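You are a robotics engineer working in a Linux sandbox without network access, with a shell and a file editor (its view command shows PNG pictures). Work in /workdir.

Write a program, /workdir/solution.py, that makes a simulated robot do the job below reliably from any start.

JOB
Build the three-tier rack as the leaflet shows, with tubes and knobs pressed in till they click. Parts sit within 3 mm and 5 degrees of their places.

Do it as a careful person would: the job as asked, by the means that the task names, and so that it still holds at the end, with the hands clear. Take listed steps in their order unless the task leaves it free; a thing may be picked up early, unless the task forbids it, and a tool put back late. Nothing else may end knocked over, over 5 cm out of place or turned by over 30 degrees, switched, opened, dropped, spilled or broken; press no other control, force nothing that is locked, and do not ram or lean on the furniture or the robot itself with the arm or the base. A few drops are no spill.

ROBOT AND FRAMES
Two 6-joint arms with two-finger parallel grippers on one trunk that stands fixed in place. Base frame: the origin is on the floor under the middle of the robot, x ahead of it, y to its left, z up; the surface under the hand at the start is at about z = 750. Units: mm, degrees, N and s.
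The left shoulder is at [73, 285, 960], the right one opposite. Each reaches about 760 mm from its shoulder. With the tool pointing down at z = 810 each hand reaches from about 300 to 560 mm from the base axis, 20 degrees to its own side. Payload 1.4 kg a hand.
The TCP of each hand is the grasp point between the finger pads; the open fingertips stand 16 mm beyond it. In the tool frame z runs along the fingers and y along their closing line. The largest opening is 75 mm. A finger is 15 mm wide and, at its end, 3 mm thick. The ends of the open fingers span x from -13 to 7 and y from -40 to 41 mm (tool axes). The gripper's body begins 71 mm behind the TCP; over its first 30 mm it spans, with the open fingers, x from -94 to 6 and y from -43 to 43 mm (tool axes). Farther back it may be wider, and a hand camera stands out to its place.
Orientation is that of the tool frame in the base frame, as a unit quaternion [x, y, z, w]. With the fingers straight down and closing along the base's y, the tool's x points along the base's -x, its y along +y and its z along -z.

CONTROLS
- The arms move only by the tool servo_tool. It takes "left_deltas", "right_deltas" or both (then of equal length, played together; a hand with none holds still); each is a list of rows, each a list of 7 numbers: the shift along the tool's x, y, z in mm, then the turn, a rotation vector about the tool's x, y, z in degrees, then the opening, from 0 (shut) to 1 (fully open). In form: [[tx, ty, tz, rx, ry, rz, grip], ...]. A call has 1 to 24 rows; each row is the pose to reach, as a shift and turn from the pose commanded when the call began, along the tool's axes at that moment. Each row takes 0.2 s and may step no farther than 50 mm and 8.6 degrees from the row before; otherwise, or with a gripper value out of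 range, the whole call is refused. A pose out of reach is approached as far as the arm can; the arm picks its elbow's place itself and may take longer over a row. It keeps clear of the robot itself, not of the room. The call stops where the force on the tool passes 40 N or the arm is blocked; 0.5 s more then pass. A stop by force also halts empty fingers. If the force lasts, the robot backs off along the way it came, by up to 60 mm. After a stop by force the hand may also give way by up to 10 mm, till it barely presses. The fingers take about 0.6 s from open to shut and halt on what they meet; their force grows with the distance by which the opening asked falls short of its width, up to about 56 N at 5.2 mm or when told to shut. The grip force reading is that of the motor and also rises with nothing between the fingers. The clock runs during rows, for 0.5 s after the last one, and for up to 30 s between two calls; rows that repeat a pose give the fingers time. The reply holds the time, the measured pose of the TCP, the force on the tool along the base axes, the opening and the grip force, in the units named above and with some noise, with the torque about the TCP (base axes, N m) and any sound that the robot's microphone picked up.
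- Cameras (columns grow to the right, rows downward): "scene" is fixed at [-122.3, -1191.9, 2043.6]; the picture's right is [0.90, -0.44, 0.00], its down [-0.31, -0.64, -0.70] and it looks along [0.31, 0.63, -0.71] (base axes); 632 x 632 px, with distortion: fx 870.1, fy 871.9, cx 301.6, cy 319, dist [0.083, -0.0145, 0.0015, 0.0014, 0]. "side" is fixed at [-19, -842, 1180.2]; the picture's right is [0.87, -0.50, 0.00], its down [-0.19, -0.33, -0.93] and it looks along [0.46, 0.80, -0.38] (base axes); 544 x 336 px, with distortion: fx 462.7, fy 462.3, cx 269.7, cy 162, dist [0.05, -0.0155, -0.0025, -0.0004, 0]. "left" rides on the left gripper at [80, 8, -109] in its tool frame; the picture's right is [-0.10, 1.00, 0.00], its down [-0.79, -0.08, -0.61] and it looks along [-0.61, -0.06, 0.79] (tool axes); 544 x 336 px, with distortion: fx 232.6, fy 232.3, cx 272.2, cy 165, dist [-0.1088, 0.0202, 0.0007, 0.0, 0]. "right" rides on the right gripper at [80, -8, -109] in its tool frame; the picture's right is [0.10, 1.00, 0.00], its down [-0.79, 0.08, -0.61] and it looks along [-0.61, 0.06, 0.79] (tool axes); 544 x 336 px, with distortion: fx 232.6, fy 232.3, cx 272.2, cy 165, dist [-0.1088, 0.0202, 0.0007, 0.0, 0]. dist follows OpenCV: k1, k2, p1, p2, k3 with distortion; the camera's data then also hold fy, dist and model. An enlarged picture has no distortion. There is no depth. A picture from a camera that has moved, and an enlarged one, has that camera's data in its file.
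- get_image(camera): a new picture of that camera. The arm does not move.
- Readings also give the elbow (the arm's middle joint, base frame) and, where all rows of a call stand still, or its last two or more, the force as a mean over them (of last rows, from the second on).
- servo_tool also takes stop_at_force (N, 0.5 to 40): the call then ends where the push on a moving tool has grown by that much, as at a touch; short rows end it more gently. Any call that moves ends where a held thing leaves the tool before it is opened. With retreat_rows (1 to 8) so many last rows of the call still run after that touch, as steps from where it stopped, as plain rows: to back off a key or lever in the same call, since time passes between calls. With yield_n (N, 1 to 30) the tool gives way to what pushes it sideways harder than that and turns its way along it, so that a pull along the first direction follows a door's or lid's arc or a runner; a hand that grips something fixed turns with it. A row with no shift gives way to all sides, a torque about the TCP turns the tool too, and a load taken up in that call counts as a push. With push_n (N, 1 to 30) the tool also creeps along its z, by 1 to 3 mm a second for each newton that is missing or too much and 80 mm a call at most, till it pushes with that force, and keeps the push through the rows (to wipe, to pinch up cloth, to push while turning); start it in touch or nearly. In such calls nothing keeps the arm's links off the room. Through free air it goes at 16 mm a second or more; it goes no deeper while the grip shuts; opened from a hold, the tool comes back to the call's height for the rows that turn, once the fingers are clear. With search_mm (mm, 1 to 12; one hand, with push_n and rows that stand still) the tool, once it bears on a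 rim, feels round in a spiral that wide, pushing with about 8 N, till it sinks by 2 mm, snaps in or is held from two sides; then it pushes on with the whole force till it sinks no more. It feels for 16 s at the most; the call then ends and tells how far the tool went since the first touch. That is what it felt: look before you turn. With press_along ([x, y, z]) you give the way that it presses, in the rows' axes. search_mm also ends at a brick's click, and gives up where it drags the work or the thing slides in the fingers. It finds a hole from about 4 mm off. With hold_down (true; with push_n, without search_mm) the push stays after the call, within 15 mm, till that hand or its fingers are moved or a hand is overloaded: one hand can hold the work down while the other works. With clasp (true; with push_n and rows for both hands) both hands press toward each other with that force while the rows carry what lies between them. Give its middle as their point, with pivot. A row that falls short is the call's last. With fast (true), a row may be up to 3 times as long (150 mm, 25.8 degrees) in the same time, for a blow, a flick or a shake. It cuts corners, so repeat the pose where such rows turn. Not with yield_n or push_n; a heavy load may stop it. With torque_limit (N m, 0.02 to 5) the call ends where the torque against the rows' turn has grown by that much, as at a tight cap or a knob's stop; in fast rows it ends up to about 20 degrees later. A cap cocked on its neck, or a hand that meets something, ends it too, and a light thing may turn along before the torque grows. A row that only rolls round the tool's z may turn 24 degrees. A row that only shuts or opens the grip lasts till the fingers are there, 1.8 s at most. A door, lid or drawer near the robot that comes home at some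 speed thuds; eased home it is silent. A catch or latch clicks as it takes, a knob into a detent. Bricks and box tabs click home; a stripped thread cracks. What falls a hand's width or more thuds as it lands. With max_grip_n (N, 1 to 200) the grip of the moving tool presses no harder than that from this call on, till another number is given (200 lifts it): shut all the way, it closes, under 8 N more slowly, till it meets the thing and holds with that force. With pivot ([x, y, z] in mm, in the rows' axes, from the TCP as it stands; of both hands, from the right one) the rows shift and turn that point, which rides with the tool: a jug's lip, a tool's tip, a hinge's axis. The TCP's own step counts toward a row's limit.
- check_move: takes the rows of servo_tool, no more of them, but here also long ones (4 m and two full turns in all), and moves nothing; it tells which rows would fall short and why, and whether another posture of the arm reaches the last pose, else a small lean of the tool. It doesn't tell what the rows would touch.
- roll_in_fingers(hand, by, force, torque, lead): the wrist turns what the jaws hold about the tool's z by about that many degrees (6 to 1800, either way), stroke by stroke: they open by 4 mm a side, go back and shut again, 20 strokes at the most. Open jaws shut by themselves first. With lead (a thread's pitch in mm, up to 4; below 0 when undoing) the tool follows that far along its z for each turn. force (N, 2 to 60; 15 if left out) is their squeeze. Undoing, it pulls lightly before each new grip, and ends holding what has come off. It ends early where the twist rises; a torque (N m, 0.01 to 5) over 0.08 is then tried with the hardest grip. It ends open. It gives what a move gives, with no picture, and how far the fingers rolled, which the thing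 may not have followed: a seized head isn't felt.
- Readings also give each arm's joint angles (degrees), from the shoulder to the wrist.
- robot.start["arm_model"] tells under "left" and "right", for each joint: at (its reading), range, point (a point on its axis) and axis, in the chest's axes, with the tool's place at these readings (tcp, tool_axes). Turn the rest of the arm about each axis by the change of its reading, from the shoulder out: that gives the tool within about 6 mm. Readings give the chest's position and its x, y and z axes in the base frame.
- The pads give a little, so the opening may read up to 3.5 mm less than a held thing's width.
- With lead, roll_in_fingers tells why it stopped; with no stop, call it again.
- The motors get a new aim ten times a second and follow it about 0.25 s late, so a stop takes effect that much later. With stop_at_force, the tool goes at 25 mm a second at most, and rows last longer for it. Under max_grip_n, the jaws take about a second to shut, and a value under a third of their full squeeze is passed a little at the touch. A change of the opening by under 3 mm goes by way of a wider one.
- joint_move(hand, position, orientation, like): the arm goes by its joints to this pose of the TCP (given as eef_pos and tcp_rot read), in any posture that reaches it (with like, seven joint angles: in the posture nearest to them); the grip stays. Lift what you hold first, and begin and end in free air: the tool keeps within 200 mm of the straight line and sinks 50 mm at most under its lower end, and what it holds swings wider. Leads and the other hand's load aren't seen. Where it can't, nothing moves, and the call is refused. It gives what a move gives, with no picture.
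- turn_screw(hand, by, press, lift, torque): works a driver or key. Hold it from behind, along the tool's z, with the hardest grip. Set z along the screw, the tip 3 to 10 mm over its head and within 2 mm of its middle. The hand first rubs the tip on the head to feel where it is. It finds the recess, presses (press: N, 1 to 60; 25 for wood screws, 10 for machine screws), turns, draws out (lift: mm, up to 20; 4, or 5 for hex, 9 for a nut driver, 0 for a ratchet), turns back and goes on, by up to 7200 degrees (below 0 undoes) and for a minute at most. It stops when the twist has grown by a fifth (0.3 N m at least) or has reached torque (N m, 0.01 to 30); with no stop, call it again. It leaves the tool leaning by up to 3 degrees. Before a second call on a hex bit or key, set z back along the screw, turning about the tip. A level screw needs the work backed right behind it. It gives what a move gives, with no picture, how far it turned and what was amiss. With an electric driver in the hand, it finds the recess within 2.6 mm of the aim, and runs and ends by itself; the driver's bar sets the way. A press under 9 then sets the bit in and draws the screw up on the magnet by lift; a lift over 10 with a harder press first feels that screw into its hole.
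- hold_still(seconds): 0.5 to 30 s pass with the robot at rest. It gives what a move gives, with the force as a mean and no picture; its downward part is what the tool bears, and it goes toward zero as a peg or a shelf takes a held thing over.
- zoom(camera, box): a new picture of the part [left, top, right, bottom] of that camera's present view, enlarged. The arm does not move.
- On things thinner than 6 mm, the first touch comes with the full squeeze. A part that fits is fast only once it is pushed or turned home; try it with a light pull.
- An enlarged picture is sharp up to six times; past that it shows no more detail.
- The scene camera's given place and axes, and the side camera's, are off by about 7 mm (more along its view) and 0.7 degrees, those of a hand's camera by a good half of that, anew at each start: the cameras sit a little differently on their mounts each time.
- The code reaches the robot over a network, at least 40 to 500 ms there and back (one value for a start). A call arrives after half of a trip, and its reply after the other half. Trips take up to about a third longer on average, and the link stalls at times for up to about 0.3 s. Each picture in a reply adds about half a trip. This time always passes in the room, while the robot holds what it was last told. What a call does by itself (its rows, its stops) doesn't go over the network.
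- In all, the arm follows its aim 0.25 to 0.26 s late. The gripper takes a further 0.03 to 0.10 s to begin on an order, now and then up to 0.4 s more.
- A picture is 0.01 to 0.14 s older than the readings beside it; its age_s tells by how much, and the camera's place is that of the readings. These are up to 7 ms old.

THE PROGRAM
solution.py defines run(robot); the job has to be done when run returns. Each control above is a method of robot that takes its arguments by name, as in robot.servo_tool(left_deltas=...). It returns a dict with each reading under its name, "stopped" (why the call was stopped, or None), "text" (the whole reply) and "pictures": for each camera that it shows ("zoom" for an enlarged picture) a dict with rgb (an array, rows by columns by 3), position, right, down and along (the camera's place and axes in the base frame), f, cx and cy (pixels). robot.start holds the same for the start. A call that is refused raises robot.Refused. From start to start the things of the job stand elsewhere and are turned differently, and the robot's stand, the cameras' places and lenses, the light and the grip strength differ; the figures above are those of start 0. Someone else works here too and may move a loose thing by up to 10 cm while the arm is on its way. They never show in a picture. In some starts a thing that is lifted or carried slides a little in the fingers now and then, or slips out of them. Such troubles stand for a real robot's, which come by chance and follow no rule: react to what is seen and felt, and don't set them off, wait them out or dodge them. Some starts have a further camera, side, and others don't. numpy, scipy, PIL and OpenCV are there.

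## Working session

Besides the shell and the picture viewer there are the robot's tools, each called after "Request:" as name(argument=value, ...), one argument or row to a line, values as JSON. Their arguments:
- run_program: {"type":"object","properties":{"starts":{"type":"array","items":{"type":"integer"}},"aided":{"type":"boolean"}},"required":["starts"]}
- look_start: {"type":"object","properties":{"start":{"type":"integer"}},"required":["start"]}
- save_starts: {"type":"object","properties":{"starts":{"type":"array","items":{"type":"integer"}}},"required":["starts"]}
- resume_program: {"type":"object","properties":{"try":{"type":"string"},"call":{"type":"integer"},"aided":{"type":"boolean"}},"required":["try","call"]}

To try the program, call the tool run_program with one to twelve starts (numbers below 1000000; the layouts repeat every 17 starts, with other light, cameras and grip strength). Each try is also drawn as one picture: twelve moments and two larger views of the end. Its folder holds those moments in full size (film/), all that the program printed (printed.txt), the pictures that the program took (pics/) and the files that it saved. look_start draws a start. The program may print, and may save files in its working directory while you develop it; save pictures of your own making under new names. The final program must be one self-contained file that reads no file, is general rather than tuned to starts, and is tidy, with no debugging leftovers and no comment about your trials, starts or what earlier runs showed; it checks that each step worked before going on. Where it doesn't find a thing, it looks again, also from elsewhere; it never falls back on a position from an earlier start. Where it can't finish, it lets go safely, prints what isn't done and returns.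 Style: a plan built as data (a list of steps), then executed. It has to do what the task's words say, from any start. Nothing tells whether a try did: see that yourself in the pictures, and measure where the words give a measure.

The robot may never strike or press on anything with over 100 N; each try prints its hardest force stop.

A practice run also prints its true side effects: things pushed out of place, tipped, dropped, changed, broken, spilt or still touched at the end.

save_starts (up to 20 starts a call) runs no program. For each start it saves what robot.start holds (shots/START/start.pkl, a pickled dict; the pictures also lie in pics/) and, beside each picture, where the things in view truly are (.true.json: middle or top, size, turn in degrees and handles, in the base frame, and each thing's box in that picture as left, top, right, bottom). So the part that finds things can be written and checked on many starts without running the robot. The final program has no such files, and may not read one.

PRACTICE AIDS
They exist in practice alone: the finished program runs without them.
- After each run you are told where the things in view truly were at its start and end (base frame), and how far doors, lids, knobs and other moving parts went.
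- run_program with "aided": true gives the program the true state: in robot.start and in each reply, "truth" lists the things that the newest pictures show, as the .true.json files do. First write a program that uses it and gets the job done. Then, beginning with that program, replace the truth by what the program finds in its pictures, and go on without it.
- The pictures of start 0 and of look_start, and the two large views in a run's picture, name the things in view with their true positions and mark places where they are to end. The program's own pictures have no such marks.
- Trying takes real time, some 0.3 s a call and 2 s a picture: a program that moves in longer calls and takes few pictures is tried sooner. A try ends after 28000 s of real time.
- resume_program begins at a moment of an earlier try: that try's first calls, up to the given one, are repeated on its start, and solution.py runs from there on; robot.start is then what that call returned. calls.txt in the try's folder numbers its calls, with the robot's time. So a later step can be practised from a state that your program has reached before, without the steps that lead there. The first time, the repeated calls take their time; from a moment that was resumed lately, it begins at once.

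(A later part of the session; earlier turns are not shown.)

View /tmp/w/a.png

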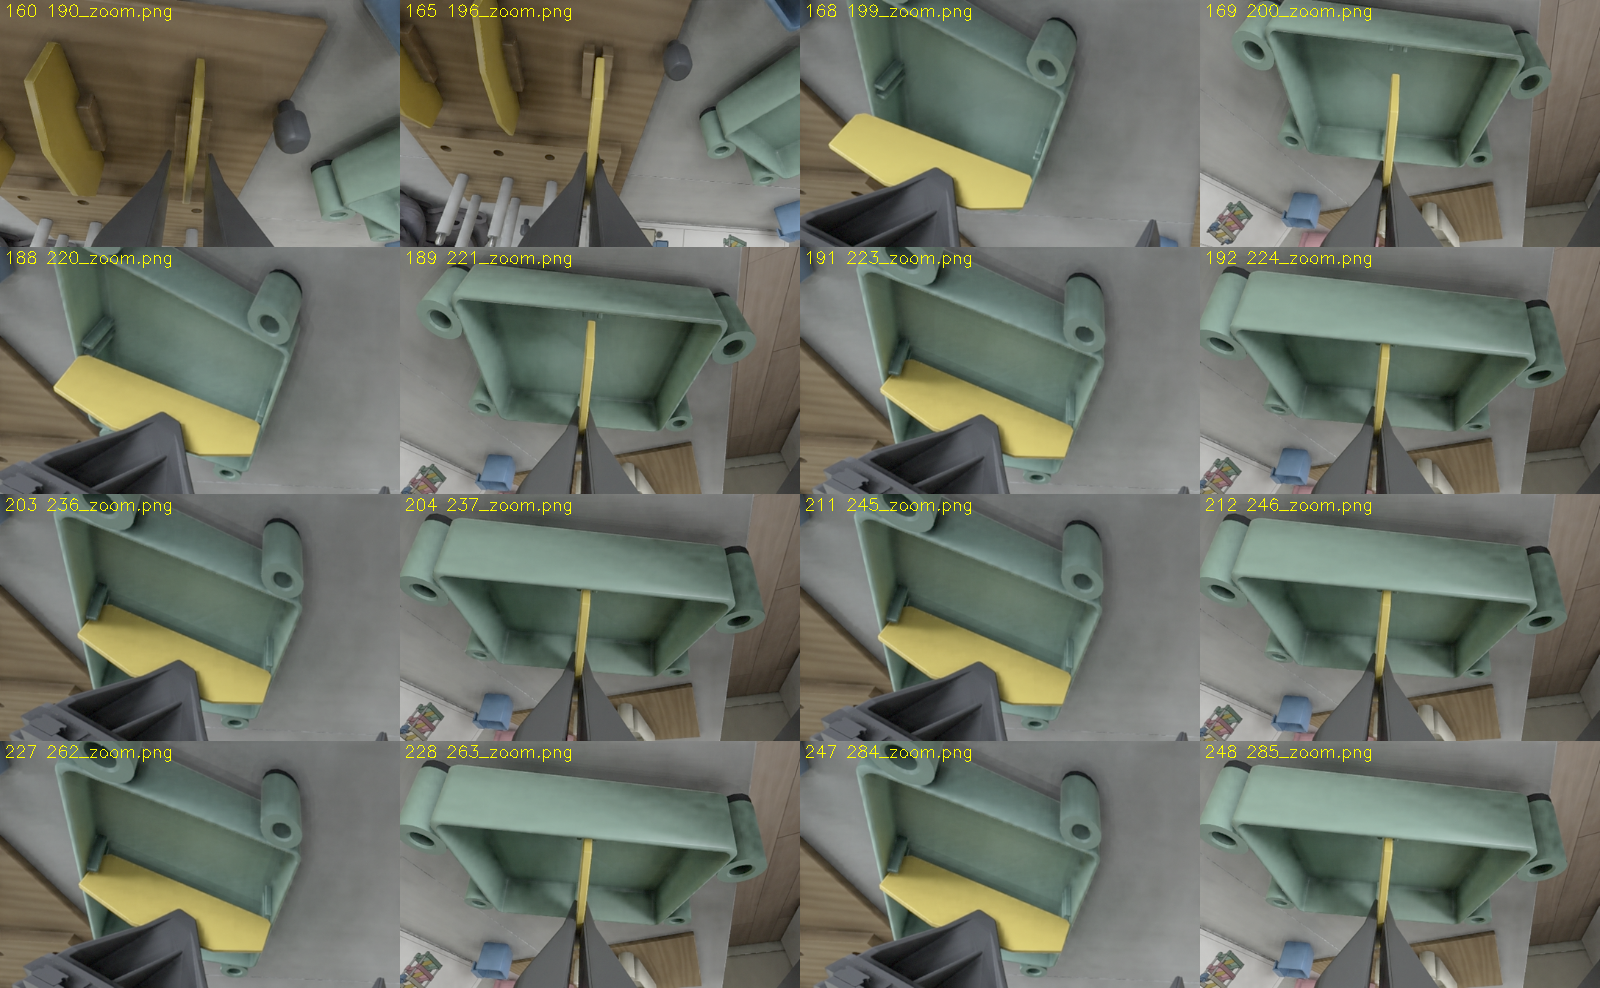

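```bash
cd /workdir && python3 - <<'E'
import cv2,numpy as np
d='runs/031_start118/pics/'
ims=[cv2.imread(d+f'{n}_zoom.png') for n in (220,221,223,224)]
print([i.shape for i in ims])
ims=[cv2.resize((255*(i/255)**.7).astype(np.uint8),(800,494)) for i in ims]
cv2.imwrite('/tmp/w/a.png',np.vstack([np.hstack(ims[:2]),np.hstack(ims[2:])]))
E
cat runs/031_start118/pics/220_zoom.json | head -c 900; echo; cat src/d_vision.py
```

```text
[(333, 544, 3), (333, 544, 3), (333, 544, 3), (333, 544, 3)]
{"position": [153.9, 162.9, 996.8], "right": [-0.1838, 0.9829, -0.0099], "down": [0.4881, 0.1, 0.867], "along": [0.8532, 0.1546, -0.4981], "f": 434.3, "cx": 599.2, "cy": 362.7, "age_s": 0.044}
# ---------------------------------------------------------------- seeing

class Node:
    """A pose relative to a parent (None is the base frame), with its uncertainty.

    drift is the uncertainty added before each look, for what may have happened since the last one.
    """

    def __init__(self, pose, cov, drift=0.0, parent=None):
        self.pose, self.cov, self.drift, self.parent = pose, cov, drift, parent

    def world(self):
        return self.parent.world() @ self.pose if self.parent else self.pose

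    def lineage(self):
        return [self] + (self.parent.lineage() if self.parent else [])


def snapshot(nodes):
    return [(node, node.pose, node.cov) for node in nodes]


def restore(states):
    for node, pose, cov in states:
        node.pose, node.cov = pose, cov


def sigmoid(x):
    return 0.5 + 0.5 * np.tanh(x / 2)


class Lens:
    def __init__(self, picture):
        self.size = np.array(picture["rgb"].shape[1::-1])
        self.focal = np.array([picture["f"], picture.get("fy", picture["f"])], np.float32)
        self.centre = np.array([picture["cx"], picture["cy"]], np.float32)
        self.distortion = picture.get("dist")

    def pixels(self, points):
        """Where points given in the camera's frame appear."""
        xy = points[..., :2] / np.maximum(points[..., 2:], 1)
        if self.distortion is not None:
            k1, k2, p1, p2 = (float(k) for k in self.distortion[:4])
            x, y = xy[..., 0], xy[..., 1]
            r2 = np.minimum(x * x + y * y, 3)
            gain = 1 + r2 * (k1 + k2 * r2) + 2 * (p1 * y + p2 * x)
            xy = np.stack([x * gain + p2 * r2, y * gain + p1 * r2], -1)
        return xy * self.focal + self.centre

    def covers(self, pixels, border=3):
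        return ((pixels > border) & (pixels < self.size - 1 - border)).all(-1)


class View:
    """A picture with the hand that took it, the camera's place on that hand and the grippers in sight."""

    def __init__(self, picture, hand, mount, grippers=(), balance=None):
        self.lens, self.hand, self.mount, self.grippers = Lens(picture), hand, mount, list(grippers)
        self.image = cv2.GaussianBlur(picture["rgb"].astype(np.float32), (0, 0), 0.7)
        self.light = self.image.mean(2)
        self.ambient = cv2.GaussianBlur(self.light, (0, 0), 6) + 20
        logs = np.log(self.image + 6)
        tint = logs[..., ::2] - logs[..., 1:2]
        self.cast, self.grey = balance or self.table_look(tint)
        self.tint, self.contours = tint - self.cast, None

    def table_look(self, tint):
        """The colour cast and the table's lightness: most of the bright and pale pixels belong to the grey table."""
        pale = tint[::3, ::3][self.light[::3, ::3] > np.median(self.light)]
        counts, a, b = np.histogram2d(*pale.T, bins=40, range=[(-0.3, 0.3)] * 2)
        i, j = np.unravel_index(cv2.GaussianBlur(counts, (0, 0), 2).argmax(), counts.shape)
        cast = np.array([a[i:i + 2].mean(), b[j:j + 2].mean()], np.float32)
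        grey = self.light[(norm(tint - cast) < 0.1) & (self.light > 0.3 * np.percentile(self.light, 98))]
        return cast, np.percentile(grey if len(grey) > 500 else self.light, 65)

    def kept(self):
        """Make it stay as it is when the hand moves on."""
        self.hand, self.contours = Node(self.hand.pose, self.hand.cov), None
        return self

    def pose(self):
        return self.hand.pose @ self.mount

    def project(self, points):
        return self.lens.pixels(apply(inv(self.pose()), points))

    def likeness(self, colour):
        """For each pixel, from 0 to 1, how much it looks like this colour."""
        match = sigmoid(6 * (1 - norm((self.tint - np.float32(colour.tint)) / np.float32(colour.leeway))))
        shade = self.light / self.grey
        return match * sigmoid((shade - colour.shade[0]) / 0.05) * sigmoid((colour.shade[1] - shade) / 0.05)

    def slopes(self, pixels, normals, reach):
        """Edge contrast along each normal, in whole pixels from -reach to reach."""
        steps = np.arange(-reach - 0.5, reach + 1, dtype=np.float32)[None, :, None]
        line = (pixels[:, None] + steps * normals[:, None]).astype(np.float32)
        across = (normals[:, None, ::-1] * [1.2, -1.2]).astype(np.float32)
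        colours = sum(sample(self.image, line + k * across) for k in (-1, 0, 1)) / 3
        change = np.diff(colours, axis=1)
        shade = change.mean(2)
        tint = change - shade[..., None]
        return np.sqrt(shade ** 2 + 3 * (tint ** 2).sum(2)) / sample(self.ambient, line[:, 1:])

    def contour_maps(self):
        """For eight directions, how near each pixel is to an edge with that normal."""
        if self.contours is None:
            dx, dy = (cv2.Sobel(self.image, -1, *order) / (8 * self.ambient[..., None]) for order in ((1, 0), (0, 1)))
            slopes = []
            for k in range(8):
                change = dx * math.cos(k * math.pi / 8) + dy * math.sin(k * math.pi / 8)
                shade = change.mean(2)
                slopes.append(np.sqrt(shade ** 2 + 3 * ((change - shade[..., None]) ** 2).sum(2)))
            knee = max(0.025, 3 * float(np.median(slopes[0])))
            clean = [np.maximum(slopes[k] - 1.3 * slopes[k - 4], 0) for k in range(8)]
            self.contours = np.array([cv2.GaussianBlur(cv2.dilate(s / (s + knee), np.ones((3, 3))), (0, 0), 1)
                                      for s in clean])
        return self.contours

    def clear_of(self, solids):
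        """1 for the pixels that show none of these solids, else 0."""
        mask = np.ones(self.light.shape, np.uint8)
        for solid, pose in solids:
            corners = apply(inv(self.pose()) @ pose, solid.corners)
            outline = np.linspace(corners[:, None], corners[None], 5).reshape(-1, 3)
            outline = outline[outline[:, 2] > 0.45 * norm(outline)]
            if len(outline) > 2:
                cv2.fillConvexPoly(mask, cv2.convexHull(self.lens.pixels(outline).astype(np.int32)), 0)
        return cv2.erode(mask, np.ones((5, 5))).astype(np.float32)


def sample(image, pixels):
    return cv2.remap(image, pixels[..., 0], pixels[..., 1], cv2.INTER_LINEAR, borderMode=cv2.BORDER_REPLICATE)


def hidden(points, eye, solids, slack=0.35):
    """Which points have one of the solids between them and the eye."""
    result = np.zeros(len(points), bool)
    rays = eye - points
    for solid, pose in solids:
        towards = apply(pose, solid.middle) - points
        share = np.clip((towards * rays).sum(1) / (rays * rays).sum(1), 0, 1)
        near = np.flatnonzero((norm(towards - share[:, None] * rays) < solid.radius + 1) & ~result)
        if len(near):
            planes = solid.planes @ inv(pose)
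            height = points[near] @ planes[:, :3].T + planes[:, 3] + slack
            rate = rays[near] @ planes[:, :3].T + 1e-9
            cut = -height / rate
            result[near] = np.where(rate > 0, cut, 1).min(1) > np.where(rate < 0, cut, 0).max(1)
    return result


def solids_of(parts):
    return [(solid, pose) for part in parts for pose in [part.world()] for solid in part.shape.solids]


def outline(shape, pose, eye):
    """The edge points that a shape doesn't hide itself, their tangents and their weights; creases often don't show."""
    points, tangents = shape.edges(apply(inv(pose), eye))
    world = apply(pose, points)
    beyond = world + 2.5 * (world - eye) / norm(world - eye)[:, None]
    covered, crease = np.split(hidden(np.vstack([world, beyond]), eye, [(solid, pose) for solid in shape.solids]), 2)
    return points[~covered], tangents[~covered], np.where(crease, 0.3, 1.0)[~covered]


class Trace:
    """The edges of one part in one view: where they should be, and the contrast around them."""

    def __init__(self, view, part, others):
        self.view, self.part = view, part
        pose, eye = part.world(), view.pose()[:3, 3]
        points, tangents, weights = outline(part.shape, pose, eye)
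        world = apply(pose, points)
        keep = np.flatnonzero(world[:, 2] > part.sunk_to)
        self.whole = len(keep)
        keep = keep[view.lens.covers(view.project(world[keep]))]
        keep = keep[~hidden(world[keep], eye, others)]
        keep = keep[~hidden(world[keep], eye, view.grippers, -1.0)]
        self.points, self.tangents, self.weights = points[keep], tangents[keep], weights[keep]

    def linearise(self, nodes):
        """Find the pixels, the normals and how far the edges move along them as each node is nudged."""
        view, pose = self.view, self.part.world()
        world = apply(pose, self.points)
        self.pixels = view.project(world)
        motion = np.stack([view.project(world + 0.1 * axis) - self.pixels for axis in np.eye(3)], 1) / 0.1
        run = np.einsum("ni,nij->nj", self.tangents @ pose[:3, :3].T, motion)
        self.normals = run[:, ::-1] * [-1, 1] / (norm(run)[:, None] + 1e-9)
        pull = np.einsum("nij,nj->ni", motion, self.normals)
        self.scale = float(np.median(norm(pull)))
        self.worth = self.weights * min(1, 50 / self.weights.sum())
        self.rows = np.zeros((len(world), 6 * len(nodes)))
        for node, sign in [(node, 1) for node in self.part.lineage()] + [(view.hand, -1)]:
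            axes = node.parent.world()[:3, :3] if node.parent else np.eye(3)
            turn = np.cross(world - node.world()[:3, 3], pull) * RAD
            at = 6 * nodes.index(node)
            self.rows[:, at:at + 6] += sign * np.hstack([pull @ axes, turn @ axes])

    def measure(self, reach):
        """Note the strongest few edges along each normal."""
        self.reach = reach
        slope = self.view.slopes(self.pixels, self.normals, reach)
        knee = max(0.012, 2.5 * float(np.percentile(slope, 35)))
        before, here, after = slope[:, :-2], slope[:, 1:-1], slope[:, 2:]
        peak = (here >= before) & (here > after)
        self.profile = np.where(peak, here ** 2 / (here ** 2 + knee ** 2), 0)
        places = np.arange(1 - reach, reach) + 0.5 * (before - after) / np.where(peak, before - 2 * here + after, -1e9)
        pull = self.profile * here ** 0.25
        strongest = np.argsort(-pull)[:, :7]
        self.places, self.strength, self.pull = (np.take_along_axis(a, strongest, 1) for a in (places, self.profile, pull))

    def match(self, expected, window):
        """The most likely edge near the expected place of each point: (place, strength)."""
        best = (self.pull * np.exp(-0.5 * ((self.places - expected[..., None]) / window) ** 2)).argmax(-1)
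        rows = np.arange(len(self.points))
        return self.places[rows, best], self.strength[rows, best]

    def window(self, mm):
        return max(mm * self.scale, 0.6 + 0.5 * mm)

    def agreement(self, expected):
        """The share of the outline that lies on edges running its way, with all directions counting alike."""
        window = self.window(0.6)
        places, strength = self.match(expected, window / 2)
        pixels = self.pixels + self.normals * expected[:, None]
        across = self.view.slopes(pixels, self.normals, 2).max(1)
        along = self.view.slopes(pixels, self.normals[:, ::-1] * [1, -1], 1).mean(1)
        found = (np.abs(places - expected) < window) & (strength > 0.4) & (across > 2.5 * along)
        direction = np.rint(np.arctan2(*self.normals.T) * 4 / math.pi).astype(int) % 4
        weights = self.weights / (np.bincount(direction, self.weights)[direction] + 6)
        return float(weights @ found / weights.sum())


def best_shift(traces, sigma, rank):
    """The shift of the whole outline that puts most of it on edges (or the runner-up, by rank)."""
    reach = traces[0].reach
    every = max(1, sum(len(t.points) for t in traces) // 160)
    normals = np.vstack([t.normals[::every] for t in traces]).astype(np.float32)
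    blur = max(1.0, 0.7 * traces[0].scale)
    strength = np.vstack([(t.profile * t.weights[:, None])[::every] for t in traces])
    strength = cv2.GaussianBlur(strength, (int(3 * blur) * 2 + 1, 1), blur)
    steps = np.arange(2 - reach, reach - 1, max(1.0, 0.5 * blur), dtype=np.float32)
    shifts = np.stack(np.meshgrid(steps, steps), -1).reshape(-1, 2)
    shifts = shifts[norm(shifts) < reach - 2]
    columns = np.rint(shifts @ normals.T).astype(int) + reach - 1
    score = strength[np.arange(len(normals)), columns].mean(1) * (1 - 0.03 * (norm(shifts) / sigma) ** 2)
    for _ in range(rank):
        score[norm(shifts - shifts[score.argmax()]) < 4 * blur] = -np.inf
    return shifts[score.argmax()]


class Fit:
    """Moves parts, what carries them and the cameras' hands till the outlines lie on the pictures' edges."""
    PASSES = (((3.0, 2.2), 1, 2), ((1.6, 1.1, 0.7), 40, 4), ((0.7, 0.5), 1, 3))    # windows, starts, rounds

    def __init__(self, views, parts, scenery=(), rank=0):
        self.views, self.parts, self.scenery = views, parts, [*parts, *(p for p in scenery if p not in parts)]
        self.nodes = list(dict.fromkeys([n for p in parts for n in p.lineage()] + [v.hand for v in views]))
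        self.before, self.chance = snapshot(self.nodes), np.random.default_rng(0)
        self.prior = block_diag(*(node.cov + node.drift for node in self.nodes))
        self.information = np.linalg.inv(self.prior)
        self.trace()
        self.search(rank)
        for windows, starts, rounds in self.PASSES:
            for _ in range(rounds):
                if self.refine(windows, starts) < 0.3 * windows[-1]:
                    break
        self.shares = {trace: trace.agreement(trace.rows @ self.step) for trace in self.traces}
        for i, node in enumerate(self.nodes):
            node.cov = self.posterior[6 * i:6 * i + 6, 6 * i:6 * i + 6]

    def trace(self):
        traces = [Trace(view, part, solids_of(p for p in self.scenery if p is not part))
                  for view in self.views for part in self.parts]
        self.traces = [trace for trace in traces if len(trace.points) >= 8]
        for trace in self.traces:
            trace.linearise(self.nodes)

    def moved(self):
        return np.concatenate([offset(node.pose, pose) for node, pose, _ in self.before])

    def solve(self, findings, moved, starts=1):
        """Least-squares steps and their covariances for findings (trace, places, weights) with a row for each start."""
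        hessian, gradient = np.tile(self.information, (starts, 1, 1)), np.tile(-self.information @ moved, (starts, 1))
        for trace, places, weights in findings:
            weights = np.atleast_2d(weights * trace.worth / max(0.5, 0.35 * trace.scale) ** 2)
            hessian += (trace.rows.T * weights[:, None]) @ trace.rows
            gradient += (weights * places) @ trace.rows
        cov = np.linalg.inv(hessian)
        return np.einsum("sij,sj->si", cov, gradient), cov

    def take(self, step):
        for node, change in zip(self.nodes, step.reshape(-1, 6)):
            node.pose = nudge(node.pose, change)

    def search(self, rank):
        """Slide each rigid group of outlines over its picture, as far as its uncertainty allows."""
        groups, findings = {}, []
        for trace in self.traces:
            groups.setdefault((trace.view, trace.part.lineage()[-1]), []).append(trace)
        for traces in groups.values():
            sigma = max(np.percentile(np.sqrt(((t.rows @ self.prior) * t.rows).sum(1)), 80) for t in traces)
            for trace in traces:
                trace.measure(int(np.clip(3 * sigma, 4, 80)) + 2)
            shift = best_shift(traces, sigma, rank)
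            findings += [(t, t.normals @ shift, 0.03) for t in traces]
        self.take(self.solve(findings, self.moved())[0][0])

    def refine(self, windows, starts):
        """Draw the outlines to the edges within ever narrower windows, and keep the best of several scattered starts.

        Gives how far they moved.
        """
        self.trace()
        moved = self.moved()
        scatter = np.linalg.cholesky(self.solve([(t, 0, 0.0006) for t in self.traces], moved)[1][0])
        steps = self.chance.normal(size=(starts, len(moved))) @ scatter.T * np.linspace(0, 1.5, starts)[:, None]
        for trace in self.traces:
            trace.measure(int(2.5 * trace.window(windows[0] + 2 * (starts > 1))) + 3)
        for mm in np.repeat(windows, 2):
            findings = []
            for trace in self.traces:
                expected, window = steps @ trace.rows.T, trace.window(mm)
                places, strength = trace.match(expected, window)
                findings.append((trace, places, strength / (1 + ((places - expected) / window) ** 2 / 2) ** 2))
            steps, cov = self.solve(findings, moved, starts)
        doubt = (((moved + steps) @ self.information) * (moved + steps)).sum(1)
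        best = np.argmax(sum(weights @ trace.worth for trace, _, weights in findings) - 0.25 * doubt)
        self.step, self.posterior = steps[best], cov[best]
        self.take(self.step)
        return max([np.abs(trace.rows @ self.step).mean() / trace.scale for trace in self.traces], default=0.0)

    def quality(self, *parts):
        """How well the outlines of these parts agree with the pictures, from 0 to 1."""
        traces = [trace for trace in self.traces if trace.part in parts]
        return sum(self.shares[t] * len(t.points) for t in traces) / (4 + sum(len(t.points) for t in traces))

    def shown(self, part):
        """The share of a part's outline that the best of the pictures shows."""
        return max([len(t.points) / t.whole for t in self.traces if t.part is part], default=0.0)

    def surprise(self):
        """By how many standard deviations the node that moved most did so."""
        moved = self.moved()
        return math.sqrt((moved * (self.information @ moved)).reshape(-1, 6).sum(1).max())


def colour_share(view, part):
    """How much of the part's area in the picture has the part's colour."""
    points = apply(part.world(), part.shape.inside)
    pixels = view.project(points)
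    seen = view.lens.covers(pixels) & (points[:, 2] > part.sunk_to) & ~hidden(points, view.pose()[:3, 3], view.grippers, -1)
    if seen.sum() < 4:
        return 0.0
    return float(sample(view.likeness(part.kind.colour), pixels[seen][None].astype(np.float32)).mean())


def sightings(view, kind, postures, places, count):
    """The best matches (score, pose) for a kind of part, tried in each posture at each place (x, y, z)."""
    shape, camera = kind.shape, view.pose()
    clear = view.clear_of(view.grippers)
    colour, contours = view.likeness(kind.colour) * clear, view.contour_maps()
    to_camera = camera[:3, :3].astype(np.float32)

    def spots(places, points):
        local = ((places - camera[:3, 3]) @ to_camera).astype(np.float32)[:, None] + (points @ to_camera).astype(np.float32)
        pixels = view.lens.pixels(local)
        x, y = np.clip(np.rint(pixels), 0, view.lens.size - 1).astype(int).transpose(2, 0, 1)
        return y, x, clear[y, x] * view.lens.covers(pixels)

    def colour_score(places, posture):
        y, x, seen = spots(places, apply(posture, shape.inside))
        return (colour[y, x] * seen).sum(1) / np.maximum(seen.sum(1), 0.7 * len(shape.inside))

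    places = places[spots(places, apply(postures[0], shape.middle)[None])[2][:, 0] > 0]
    likely = np.max([colour_score(places, p) for p in postures[::max(1, len(postures) // 3)]], 0)
    order = np.argsort(-likely)[:kind.shortlist]
    places = places[order[likely[order] > 0.25]]
    scores = np.zeros((len(places), len(postures)))
    tiles = np.unique(places[:, :2] // 120, axis=0, return_inverse=True)[1]
    for tile, (k, posture) in itertools.product(np.unique(tiles), enumerate(postures)):
        here = places[tiles == tile]
        pose = move(*here.mean(0)) @ posture
        points, tangents, weights = (a[::max(1, len(a) // 120)] for a in outline(shape, pose, camera[:3, 3]))
        run = view.project(apply(pose, points + tangents)) - view.project(apply(pose, points))
        bins = np.rint(np.arctan2(run[:, 0], -run[:, 1]) * 8 / math.pi).astype(int) % 8
        y, x, seen = spots(here, apply(posture, points))
        edges = (contours[bins, y, x] * seen) @ weights / np.maximum(seen @ weights, 0.7 * weights.sum())
        scores[tiles == tile, k] = edges * np.sqrt(colour_score(here, posture))
    found = []
    while len(found) < count and len(places) and scores.max() > 0.1:
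        i, k = np.unravel_index(scores.argmax(), scores.shape)
        found.append((scores[i, k], move(*places[i]) @ postures[k]))
        close = norm(places - places[i]) < max(16, 0.3 * shape.radius)
        alike = [norm(offset(posture, postures[k])[3:]) < 25 for posture in postures]
        scores[np.ix_(close, alike)] = 0
    return found
```

View /tmp/w/a.png

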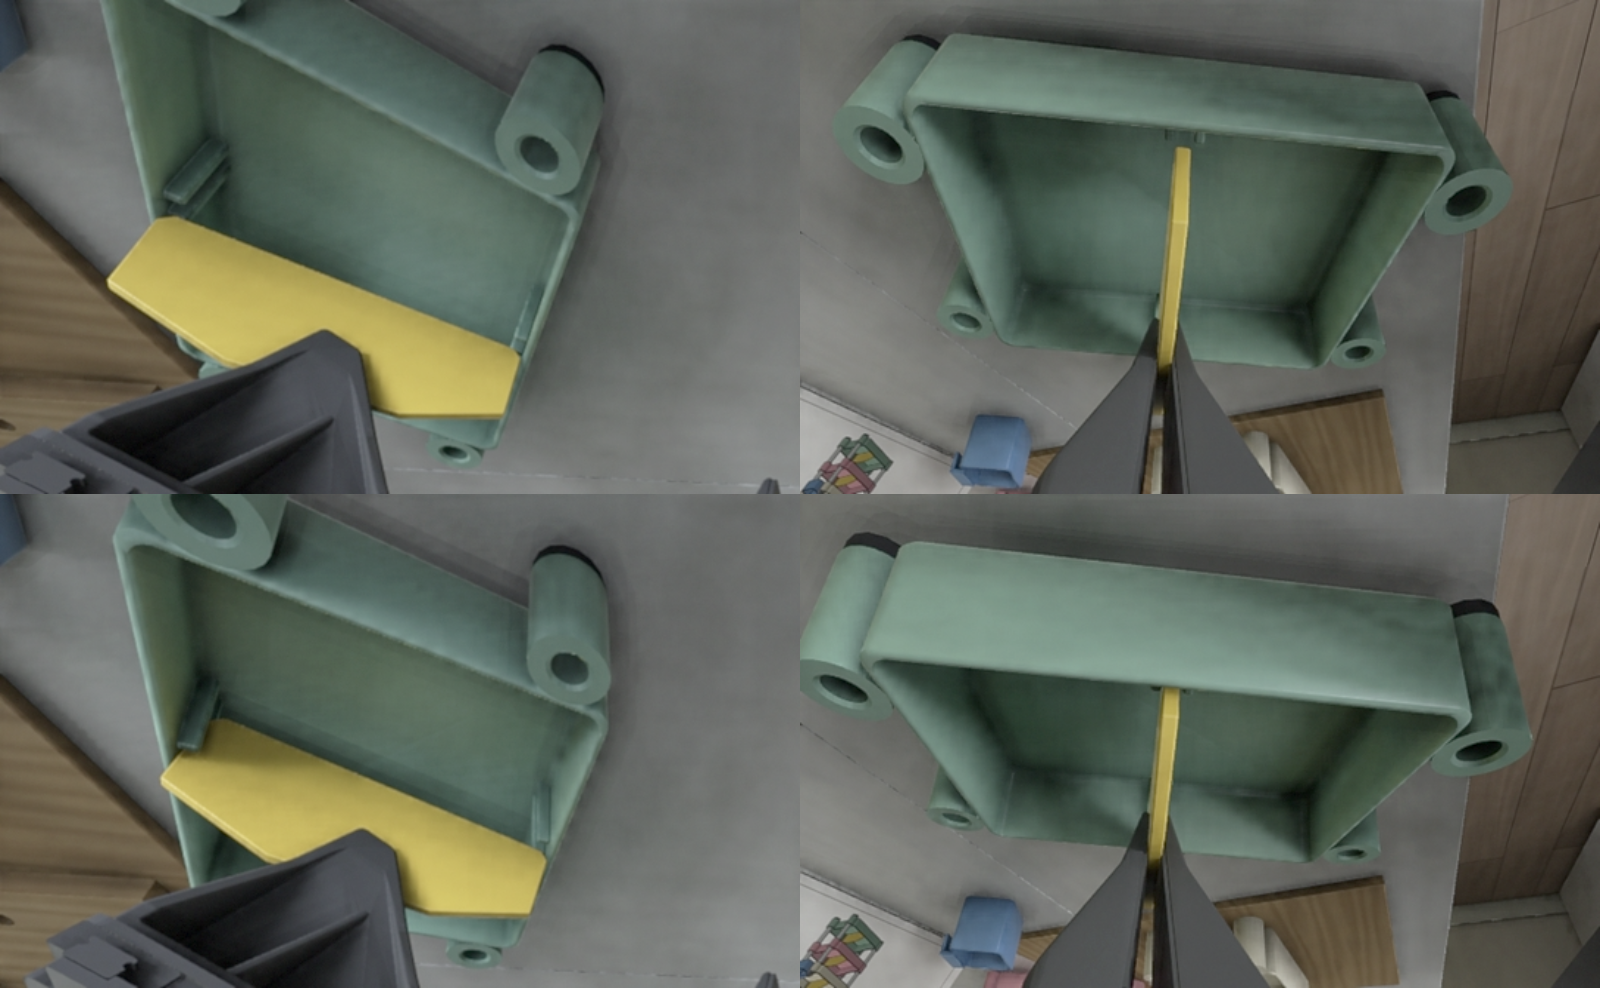

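```bash
cd /workdir && cat src/e_arm.py && sed -n '/^def tray_shape/,/^def tube_shape/p' src/c_shapes.py
```

```text
# ---------------------------------------------------------------- moving an arm

FULL_OPENING = 75.0
STIFFNESS = np.array([80, 80, 80, 10, 10, 10.0])          # N m / rad
RUN_UP = np.array([1.0, 1.5, 1.2, 1.4, 1.4, 1.4])
MOST_TRIM = 2.0
JOINT_DOUBT = spread(0.2, 0.1, 0.1, 0.15, 0.15, 0.15)
BIAS_DOUBT = np.array([0.6, 0.5, 0.6, 2.8, 2.8, 2.8])
FOOTING_DOUBT = np.array([2.0, 2.0, 2.0, 0.4, 0.5, 0.01])
SQUARE = np.array([0, 27, 112, 41, 90, 0.0])    # straight ahead, fingers down


def friction_lag(q):
    """Degrees by which each moving joint trails its command. The shoulder's friction grows with the arm's reach."""
    out = UPPER_ARM * math.sin(q[1] * RAD) + FOREARM * math.sin((q[1] + q[2]) * RAD - FOREARM_BEND)
    return np.array([0.27, 0.17 + abs(out) / 680, 0.47, 0.45, 0.39, 0.33])


def footing_rates(side):
    """The wrist's bias turns the tool but hardly shifts it in the square posture: the whole arm is shifted to make up for it."""
    return -jacobian(side, SQUARE)[:3] * [0, 0, 0, 1, 1, 1]


def camera_pose(picture):
    left, _, right = np.linalg.svd(np.array([picture["right"], picture["down"], picture["along"]]).T)
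    return make_pose(left @ right, picture["position"])


class Arm:
    """One arm. Joint angles and poses are the true ones; bias is what the readings lack."""

    def __init__(self, robot, name):
        self.robot, self.name, self.side = robot, name, 1 if name == "left" else -1
        self.bias, self.calibrated = np.zeros(6), False
        self.footing = np.eye(4)                # how the arm's base is off
        self.correction = np.eye(4)             # that, and what the last look found amiss in this posture
        self.way, self.trim = np.ones(6), np.zeros(6)
        self.hand, self.held, self.grasp, self.heard = Node(np.eye(4), None), None, None, False
        self.grip, self.balance = FULL_OPENING, None
        self.setbacks, self.failures = [], 0    # where things went wrong, and how often with the present hold
        picture = robot.start["pictures"].get(name) or robot.get_image(camera=name)["pictures"][name]
        self.lens = Lens(picture)
        self.read(robot.start)
        self.nominal_mount = self.mount = inv(self.hand.pose) @ camera_pose(picture)
        self.aim, self.command = self.q, None

    # ---- readings

    def read(self, reply):
        """Take the joint angles from a reply; its pose of the tool makes them finer."""
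        angles = np.delete(np.array(reply[self.name + "_joint angles"], float), 2)
        pose = make_pose(Rotation.from_quat(reply[self.name + "_tcp_rot"]).as_matrix(), reply[self.name + "_eef_pos"])
        rates = jacobian(self.side, angles)
        weighted = rates.T / np.array([0.1, 0.1, 0.1, 0.05, 0.05, 0.05]) ** 2
        error = offset(pose, forward(self.side, angles))
        self.opening = float(reply[self.name + "_opening"])
        self.note(angles + np.linalg.solve(weighted @ rates + np.eye(6) / 0.035 ** 2, weighted @ error))

    def note(self, reading):
        self.reading, self.q = reading, reading + self.bias
        rates, doubt = jacobian(self.side, self.q), JOINT_DOUBT
        if not self.calibrated:
            rates[:3] += footing_rates(self.side)
            doubt = spread(*BIAS_DOUBT + 0.3)
        self.hand.pose = self.pose_at(self.q)
        self.hand.cov = rates @ doubt @ rates.T + spread(1.2, 1.2, 1.2, 0.2, 0.2, 0.2)

    def pose_at(self, q):
        return self.correction @ forward(self.side, q)

    def reach(self, pose):
        return inverse(self.side, inv(self.correction) @ pose)

    def joints(self, pose):
        q = self.reach(pose)
        if q is None or joint_room(q - self.bias) < 0:
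            raise Trouble(f"the {self.name} hand cannot reach that far")
        return q

    def trust_look(self):
        self.correction = self.hand.pose @ inv(forward(self.side, self.q))

    def forget_look(self):
        self.correction, self.trim = self.footing, np.zeros(6)
        self.note(self.reading)

    @contextlib.contextmanager
    def heading_for(self, pose):
        """Note a pose of the tool at which, or on the way to which, something goes wrong."""
        self.forget_look()
        try:
            yield
        except Trouble:
            self.setbacks.append(pose)
            self.failures += 1
            raise

    def setbacks_near(self, pose):
        return sum(norm(change[:3]) < 25 and norm(change[3:]) < 25 for other in self.setbacks for change in [offset(other, pose)])

    def solids(self):
        return [(solid, self.hand.pose @ pose) for solid, pose in gripper_solids(self.opening)]

    def photograph(self, points=None):
        """A picture of the whole view, or enlarged on these points."""
        if points is None:
            picture = self.robot.get_image(camera=self.name)["pictures"][self.name]
        else:
            size = self.lens.size
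            pixels = np.clip(self.lens.pixels(apply(inv(self.hand.pose @ self.mount), points)), 0, size)
            half = size / 2 * np.clip((np.ptp(pixels, axis=0) / size).max(), 1 / 5.5, 0.9)
            middle = np.clip((pixels.min(0) + pixels.max(0)) / 2, half, size - half)
            frame = [int(round(v)) for v in (*(middle - half), *(middle + half))]
            picture = self.robot.zoom(camera=self.name, box=frame)["pictures"]["zoom"]
        reading = inverse(self.side, camera_pose(picture) @ inv(self.nominal_mount))
        self.note(self.reading if reading is None else reading)
        return picture

    # ---- commands

    def take_command(self):
        """Give the arm an absolute command where it stands, so that the next rows start from a known pose."""
        self.command, self.aim = self.reading, self.q
        pose = forward(self.side, self.command)
        with contextlib.suppress(self.robot.Refused):
            self.read(self.robot.joint_move(hand=self.name, position=pose[:3, 3].tolist(),
                                            orientation=Rotation.from_matrix(pose[:3, :3]).as_quat().tolist(),
                                            like=np.insert(self.command, 2, 0).tolist()))

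    def give(self, q, force, point):
        """How far the joints give when the tool exerts this force at this point."""
        wrench = np.r_[force, np.cross(point - self.pose_at(q)[:3, 3], force) * RAD]
        return jacobian(self.side, q).T @ wrench / (1000 * STIFFNESS * RAD ** 2)

    def command_for(self, q):
        command = q - self.bias + friction_lag(q) * self.way + self.trim
        if self.held:
            middle = apply(self.pose_at(q) @ self.held.pose, self.held.shape.middle)
            command += self.give(q, self.held.kind.weight * UP, middle)
        return command

    def send(self, commands):
        """Play joint commands, one a row, as calls of servo_tool."""
        if self.command is None:
            self.take_command()
        commands = list(commands)
        while commands:
            base, rows, last = inv(forward(self.side, self.command)), [], self.command
            while commands and len(rows) < 24:
                row = offset(base @ forward(self.side, commands[0]), np.eye(4))
                step = row - (rows[-1] if rows else 0)
                if norm(row[3:]) > 120:
                    break
                if norm(step[:3]) > 48 or norm(step[3:]) > 8.2:
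                    commands.insert(0, (last + commands[0]) / 2)
                else:
                    rows.append(row)
                    last = commands.pop(0)
            if not rows:
                commands.insert(0, (last + commands[0]) / 2)
                continue
            grip = min(1.0, self.grip / FULL_OPENING)
            reply = self.robot.servo_tool(**{self.name + "_deltas": [[*row.tolist(), grip] for row in rows]})
            self.command = last
            self.read(reply)
            self.heard |= "snap" in str(reply.get("heard"))
            short = "out of reach" in reply["text"]
            if reply["stopped"] or short and norm((forward(self.side, last) - forward(self.side, self.reading))[:3, 3]) > 12:
                self.command, self.aim, self.trim = None, self.q, np.zeros(6)
                raise Trouble(reply["stopped"] or f"the {self.name} arm cannot follow")
            if short:
                self.take_command()

    def follow(self, path, pace=40.0, hold=0):
        """Go through joint postures at about pace mm a row, easing in and out, and ahead of the joints' friction."""
        path = np.array([self.aim, *path])
        lengths = [max(norm(d[:3]) / pace, norm(d[3:]) / min(7, pace / 2), 1e-6)
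                   for a, b in zip(path, path[1:]) for d in [jacobian(self.side, (a + b) / 2) @ (b - a)]]
        marks = np.r_[0, np.cumsum(lengths)]
        count = math.ceil(marks[-1]) + (2 if marks[-1] > 1.5 else 0)
        speeds = np.minimum(np.minimum(np.arange(1, count + 1) / 2, np.arange(count, 0, -1) / 3), 1)
        commands, turned_at = [], path[0].copy()
        for mark in np.cumsum(speeds) / speeds.sum() * marks[-1]:
            q = np.array([np.interp(mark, marks, column) for column in path.T])
            self.way = np.where(np.abs(q - turned_at) > 0.12, np.sign(q - turned_at), self.way)
            turned_at = np.where((q - turned_at) * self.way > 0, q, turned_at)
            commands.append(self.command_for(q))
        self.send(commands + commands[-1:] * hold)
        self.aim = path[-1]

    def line(self, start, end):
        change = offset(end, start)
        count = math.ceil(max(norm(change[:3]) / 15, norm(change[3:]) / 4, 1e-6))
        return [self.joints(nudge(start, change * k / count)) for k in range(1, count + 1)]

    def slide(self, *poses, pace=12.0):
        """Go to each pose in a straight line."""
        poses = [self.pose_at(self.aim), *poses]
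        self.follow([q for a, b in zip(poses, poses[1:]) for q in self.line(a, b)], pace)

    def miss(self):
        """From where the tool is to where it was sent."""
        return offset(self.pose_at(self.aim), self.hand.pose)

    def settle(self, tolerance):
        """Work off what friction has left. Only the joints that matter are moved, harder each time that they stay short."""
        weights, urge, self.way = np.array([1, 1, 1, 2, 2, 2]), np.zeros(6), np.zeros(6)
        for tries in range(9):
            distance = norm(self.miss()[:3])
            if distance < tolerance * (1 + 0.15 * tries):
                return
            if distance > 12:
                break
            rates = jacobian(self.side, self.q) * weights[:, None]
            error = np.linalg.solve(rates.T @ rates + 2 * np.eye(6), rates.T @ (self.miss() * weights))
            way = np.sign(error) * (np.abs(error) * (norm(rates[:3].T) + 1) > 0.7)
            urge, self.way = (way == self.way) * np.minimum(urge + np.abs(error) / 2, MOST_TRIM), way
            self.send([self.command_for(self.q + way * (np.abs(error) + urge))])
        raise Trouble(f"something holds the {self.name} hand back")

    def run_up(self, pose):
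        """Come to a pose from above, each joint always from the same side, which makes friction repeat."""
        q, here = self.joints(pose), self.pose_at(self.aim)
        back = self.joints(move(z=12) @ pose) - q
        back[[0, 4, 5]] = -1e-3
        for stretch in (1, 1.35, 1.7):
            start = q + np.sign(back) * np.maximum(stretch * np.abs(back), RUN_UP)
            if self.pose_at(start)[2, 3] > pose[2, 3] + 5:
                break
        self.follow([self.joints(move(z=max(0, pose[2, 3] + 6 - here[2, 3])) @ here), start, start], 14)
        self.follow([q], 5)
        self.trim = np.clip(self.trim + 0.7 * np.clip(self.aim - self.q, -1.5, 1.5), -MOST_TRIM, MOST_TRIM)

    def sink(self, direction, depth):
        """Go on from a run-up by this shift, with no joint starting or turning back for any other reason."""
        pose = self.pose_at(self.q)
        steps = [self.joints(move(*direction * d) @ pose) - self.q for d in np.linspace(0, depth, math.ceil(depth / 2.5) + 1)[1:]]
        self.aim = self.aim + steps[-1]
        self.send([self.command + step for step in steps])

    def push(self, force, point):
        """Press at a point where the tool stands, winding up each joint by just what it will give."""
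        command = self.reading + self.give(self.q, force, point)
        self.send(np.linspace(self.command, command, 5)[[1, 2, 3, 4, 4]])

    def relax(self):
        """Stay where the tool is and take the force off."""
        self.aim = self.q
        self.send([self.reading] if self.command is None else np.linspace(self.command, self.reading, 4)[1:])

    def rise(self, height):
        """Go straight up by this much, or as far as the arm can."""
        start = self.pose_at(self.aim)
        for z in np.arange(height, 0, -5):
            q = self.reach(move(z=z) @ start)
            if q is not None and joint_room(q - self.bias) > 1:
                return self.slide(move(z=z) @ start)

    # ---- holding

    def set_grip(self, opening):
        self.grip = opening
        if self.command is None:
            self.take_command()
        self.send([self.command] * 2)

    def take(self, part, grasp):
        """Shut the fingers on a part. Says whether they met something of its width."""
        tool, self.grasp = part.world() @ grasp.pose, grasp
        self.relax()
        self.set_grip(0)
        if not self.holds():
            self.set_grip(grasp.opening)
            return False
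        slip = offset(inv(tool) @ self.hand.pose, np.eye(4)) * [1, 0, 1, 0, 1, 0]
        part.set_held(self.hand, inv(grasp.pose @ nudge(np.eye(4), slip)))
        self.held, self.failures = part, 0
        self.relax()
        return True

    def holds(self):
        return 0.35 * self.grasp.width < self.opening < self.grasp.width + 3.5

    def check_hold(self):
        if not self.holds():
            raise Trouble(f"the {self.held.kind.name} slipped out of the fingers")

    def hold(self):
        """The grasp as it is now."""
        return self.grasp._replace(pose=inv(self.held.pose))

    def load(self):
        return self.held and (self.held.shape, self.held.pose)

    def let_go(self):
        self.relax()
        part, self.held = self.held, None
        part.set_loose(part.world())
        self.set_grip(self.grasp.release)


def tray_shape(feet):
    """The origin is level with the tops of the posts; x is the long way."""
    shape = Shape(4)
    shape.line(rounded_rectangle(74.8, 54.8, 6.3, -0.45))
    shape.line(rounded_rectangle(72.2, 52.2, 3.7, -0.45))
    shape.line(rounded_rectangle(74.8, 54.8, 6.3, -36.7))
    shape.walls(74.8, 54.8, 2.6, -TRAY_HEIGHT, -0.45)
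    for post in POSTS:
        shape.round_side(post, (11.5, -TRAY_HEIGHT), (11.5, 0), 8)
        shape.circle(11.5, 0, post, 24)
        shape.circle(11.5, -TRAY_HEIGHT, post, 16)
        shape.circle(6.5, 0, post, 16)
        if feet:
            shape.round_side(post, (10, -TRAY_HEIGHT - FOOT_HEIGHT), (10, -TRAY_HEIGHT), 1)
        sx, sy = np.sign(post)
        for x in (2.7 * sx, 5.3 * sx):
            shape.line([(x, 47.2 * sy, -32), (x, 47.2 * sy, -5.4)])
        shape.solid(box((2.7 * sx, 5.3 * sx), (47.2 * sy, 52.2 * sy), (-TRAY_HEIGHT, -3.4)))
    return shape.finish()


def stub(shape):
    shape.round_side((0, 0), (4.9, 1 - STUB_LENGTH), (4.9, 0), 6)
    shape.circle(4.9, 1 - STUB_LENGTH, count=16)


def tube_shape():
```

```bash
cd /workdir && sed -n 1,215p src/g_bench.py
```

```text
# ---------------------------------------------------------------- the bench: what stands where, and looking for it

LOOSE_DRIFT = spread(2, 2, 1, 0.3, 0.3, 1.2)
RACK_DRIFT = spread(1.5, 1.5, 0.4, 0.15, 0.15, 0.8)
HELD_DRIFT = spread(1.5, 0.3, 1.5, 0.5, 1.2, 0.5)
SEATED_DOUBT = spread(0.4, 0.4, 0.4, 0.3, 0.3, 0.3)
SURVEY = [(8, 260, 985, -4), (52, 240, 985, -4), (36, 420, 985, 9), (-4, 420, 985, 12), (-36, 340, 985, 2),
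          (-35, 180, 985, -8)]   # inward, out, height, lean
PARKED = (-15, 240, 1000, 25)
BENCH, MAP_CELL = ((160, 730), (-560, 720)), 5
GOOD_FIT, FAIR_FIT, SURE_FIT = 0.48, 0.53, 0.63
WIDER_SEARCHES = [(1, 1, 0), (11, 0, 0), (11, 0, 7), (11, 0, -7), (11, 1, 0), (11, 0, 15), (11, 0, -15), (11, 2, 0),
                  (11, 0, 25), (11, 0, -25)]   # added drift, rank of the match to start from, turn

Rating = namedtuple("Rating", "merit quality states")   # of a fit; the merit is less the farther it is from what was expected


class Part(Node):
    """A part that is loose, held by a hand, or seated on a tray."""

    def __init__(self, kind, pose):
        self.kind, self.shape = kind, kind.shape
        self.set_loose(pose)
        self.doubtful = bool(self.fall)     # it has yet to be examined

    def set_loose(self, pose):
        kind = self.kind
        self.pose, self.parent, self.seat = pose, None, None
        self.fall = kind.fall_of(pose)
        self.cov = spread(7, 7, 5, 14, 14, 10) if self.fall else spread(7, 7, kind.ground[1], kind.wobble, kind.wobble, 5)
        self.drift, self.lay = LOOSE_DRIFT, pose

    def set_held(self, hand, pose):
        """In the fingers it can slide and turn about the grasp point."""
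        lever = np.eye(6)
        lever[:3, 3:] = np.cross(np.eye(3), pose[:3, 3]).T * RAD
        self.lay, self.pose, self.parent, self.seat = self.world(), pose, hand, None
        self.drift = lever @ HELD_DRIFT @ lever.T
        self.cov = 3 * self.drift

    def set_seated(self, goal):
        self.pose, self.parent, self.seat = goal.pose, goal.tray, goal
        self.cov, self.drift = SEATED_DOUBT, 0.0

    def swivel(self, angle):
        """Turn it about the fingers' closing line if it is held, or else about the vertical."""
        self.pose = ry(angle) @ self.pose if self.parent else nudge(self.pose, [0, 0, 0, 0, 0, angle])

    def attitude(self):
        """The very way in which a fallen part lies, or lay before it was taken."""
        return self.fall._replace(pose=laid(self.shape, self.lay if self.parent else self.pose))

    def in_block(self):
        return self.kind is TUBE and self.parent is None and self.fall is None

    def middle(self):
        return apply(self.world(), self.shape.middle)

    def corners(self, margin=0.0):
        corners = self.shape.bounds.corners
        return apply(self.world(), corners + margin * np.sign(corners - self.shape.middle))

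    def bottom(self):
        return apply(self.world(), self.shape.corners)[:, 2].min()

    @property
    def sunk_to(self):
        """A tube that stands loose has its stub hidden in the block."""
        return self.pose[2, 3] - 1 if self.in_block() else -math.inf


def grid(xs, ys, cell, heights):
    return np.array(np.meshgrid(np.arange(*xs, cell), np.arange(*ys, cell), heights), float).reshape(3, -1).T


class Bench:
    def __init__(self, robot):
        self.arms = [Arm(robot, "left"), Arm(robot, "right")]
        self.parts, self.lost, self.phantoms, self.may_lie = [], [], [], {KNOB}
        self.fixtures, self.space, self.block = np.zeros((0, 3)), None, None
        self.floor = TABLE + 115    # nothing is known below this till the bench has been surveyed
        self.furniture, self.furniture_known = furniture(box((470, 540), (-355, -145))), False

    def other(self, arm):
        return self.arms[arm is self.arms[0]]

    def room(self, without=(), bystander=None):
        clouds = [apply(p.world(), p.shape.cloud) for p in self.parts if p not in without]
        spheres = bystander and np.vstack(arm_spheres(bystander.side, bystander.q))
        return Room(np.vstack([self.fixtures, *clouds]), self.floor, self.furniture, spheres)

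    # ---- getting about

    def travel(self, arm, goal):
        """Go to a posture by a clear way; the other arm is sent aside if it is in the way."""
        arm.forget_look()
        load, opening = arm.load(), arm.opening if arm.held else max(arm.opening, arm.grip)
        for last_try in (False, True):
            room = self.room([arm.held], self.other(arm))
            in_the_way = Room(room.cloud[:0], 0, [], room.bystander).clearance(arm, goal, opening, load) < 10
            way = None if in_the_way and not last_try else room.route(arm, goal, opening, load)
            if way:
                return arm.follow(way, 30 if arm.held else 42)
            if last_try or norm(goal - posture(arm.side, *PARKED)) < 1:
                raise Trouble(f"there is no clear way for the {arm.name} hand")
            self.park(self.other(arm))

    def park(self, arm):
        goal = posture(arm.side, *PARKED)
        if np.abs(goal - arm.aim).max() > 1:
            self.travel(arm, goal)

    # ---- looking

    def view(self, arm, points=None):
        picture = arm.photograph(points)
        grippers = arm.solids()[:5] + self.other(arm).solids()
        view = View(picture, arm.hand, arm.mount, grippers, None if points is None else arm.balance)
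        if points is None:
            arm.balance = (arm.balance[0] if arm.balance else view.cast, view.grey)
        return view

    def fit(self, views, *groups, helpers=(), least=GOOD_FIT, wide=True):
        """Fit groups of parts to the views, and say whether each group is recognised.

        Unless they are plainly where they were expected, the best of several wider searches counts.
        """
        parts = [*itertools.chain(*groups), *helpers]
        movers = list(dict.fromkeys(part.lineage()[-1] if part.seat else part for part in parts))
        first = Fit(views, parts, self.parts)

        def rate(fit):
            quality = min(fit.quality(*group) for group in groups)
            return Rating(quality - np.clip(0.012 * (first.surprise() - 4), 0, 0.1), quality, snapshot(fit.nodes))

        best = rate(first)
        if best.quality > max(least, SURE_FIT) and first.surprise() < 4:
            return True
        for widen, rank, turn in WIDER_SEARCHES if wide else ():
            restore(first.before)
            for mover in movers:
                mover.cov = mover.cov + widen * mover.drift
            movers[0].swivel(turn)
            rating = rate(Fit(views, parts, self.parts, rank))
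            if rating.merit > best.merit + 0.02:
                best = rating
            elif best.quality > SURE_FIT and rating.merit > best.merit - 0.02:
                break
        restore(best.states if best.quality > least else first.before)
        return best.quality > least

    def fit_afresh(self, views, part, poses, others=()):
        """Fit a loose part starting from each of these poses, and keep the best outcome. Gives its quality."""
        hands, results = snapshot(view.hand for view in views), []
        for pose in poses:
            part.set_loose(pose)
            fit = Fit(views, [part], [*self.parts, *others])
            results.append((fit.quality(part) * (fit.shown(part) > 0.55), part.pose))
            restore(hands)
        quality, pose = max(results, key=lambda result: result[0])
        part.set_loose(pose)
        return quality

    def discover(self, arm, view, kind, postures, places, count):
        """New parts of a kind in a whole view, each confirmed in an enlarged picture."""
        def convincing(view, part, turns, least):
            quality = self.fit_afresh([view], part, [part.pose @ turn for turn in turns], found)
            return quality > least and colour_share(view, part) > 0.4 and self.plausible(part, found)

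        found = []
        for _, pose in sightings(view, kind, postures, places, 2 * count + 6):
            part = Part(kind, pose)
            if len(found) < count and self.plausible(part, found) and convincing(view, part, [np.eye(4)], 0.25):
                if convincing(self.view(arm, part.corners(14)), part, kind.lookalikes, kind.convincing):
                    found.append(part)
        return found

    def examine(self, part):
        """Settle from several sides how a fallen part lies; seen end-on it looks much the same either way round."""
        kind, middle, views = part.kind, part.middle(), []
        part.doubtful = False
        for arm in self.arms:
            for q in self.varied_postures(arm, middle, 2):
                self.travel(arm, q)
                views.append(self.view(arm, part.corners(18)).kept())
        poses = [move(*middle - apply(pose, part.shape.middle)) @ pose
                 for fall in [None, *kind.falls] for pose in kind.postures(30, fall)]
        if views and (self.fit_afresh(views, part, poses) < FAIR_FIT or not self.on_bench(part)):
            self.lose(part)
            self.phantoms.append(part)
        part.cov = LOOSE_DRIFT

    def plausible(self, part, others):
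        """Whether a part can be there: on the bench, not in the place of another, and not where one was felt for in vain."""
        def coincides(other):
            apart = 28 if other.kind is part.kind else min(0.9 * other.shape.radius, part.shape.radius, 30)
            return norm(other.middle() - part.middle()) < apart

        grounded = -9 < part.bottom() - TABLE < 30 or not all(arm.calibrated for arm in self.arms)
        in_vain = sum(coincides(p) for p in self.phantoms if p.kind is part.kind and p.fall is part.fall)
        return grounded and self.on_bench(part) and in_vain < 2 and not any(map(coincides, self.parts + others))

    def on_bench(self, part):
        """The block of tubes shows where the table's edge and the furniture are, and where alone tubes stand."""
        if self.furniture_known and min(solid_gap(solid, part.middle()[None]) for solid in self.furniture) < 0:
            return False
        ray = np.zeros(2) if self.block is None else (part.middle() - self.block)[:2]
        return norm(ray) < 170 if part.in_block() else ray[0] > -310

    def missing(self, kind):
        return kind.count - sum(part.kind is kind for part in self.parts)

    def scan(self, arm, kinds, around=None, thorough=True):
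        """Take one whole picture and note the parts in it that are still missing; if thorough, fallen ones too."""
        view = self.view(arm)
```

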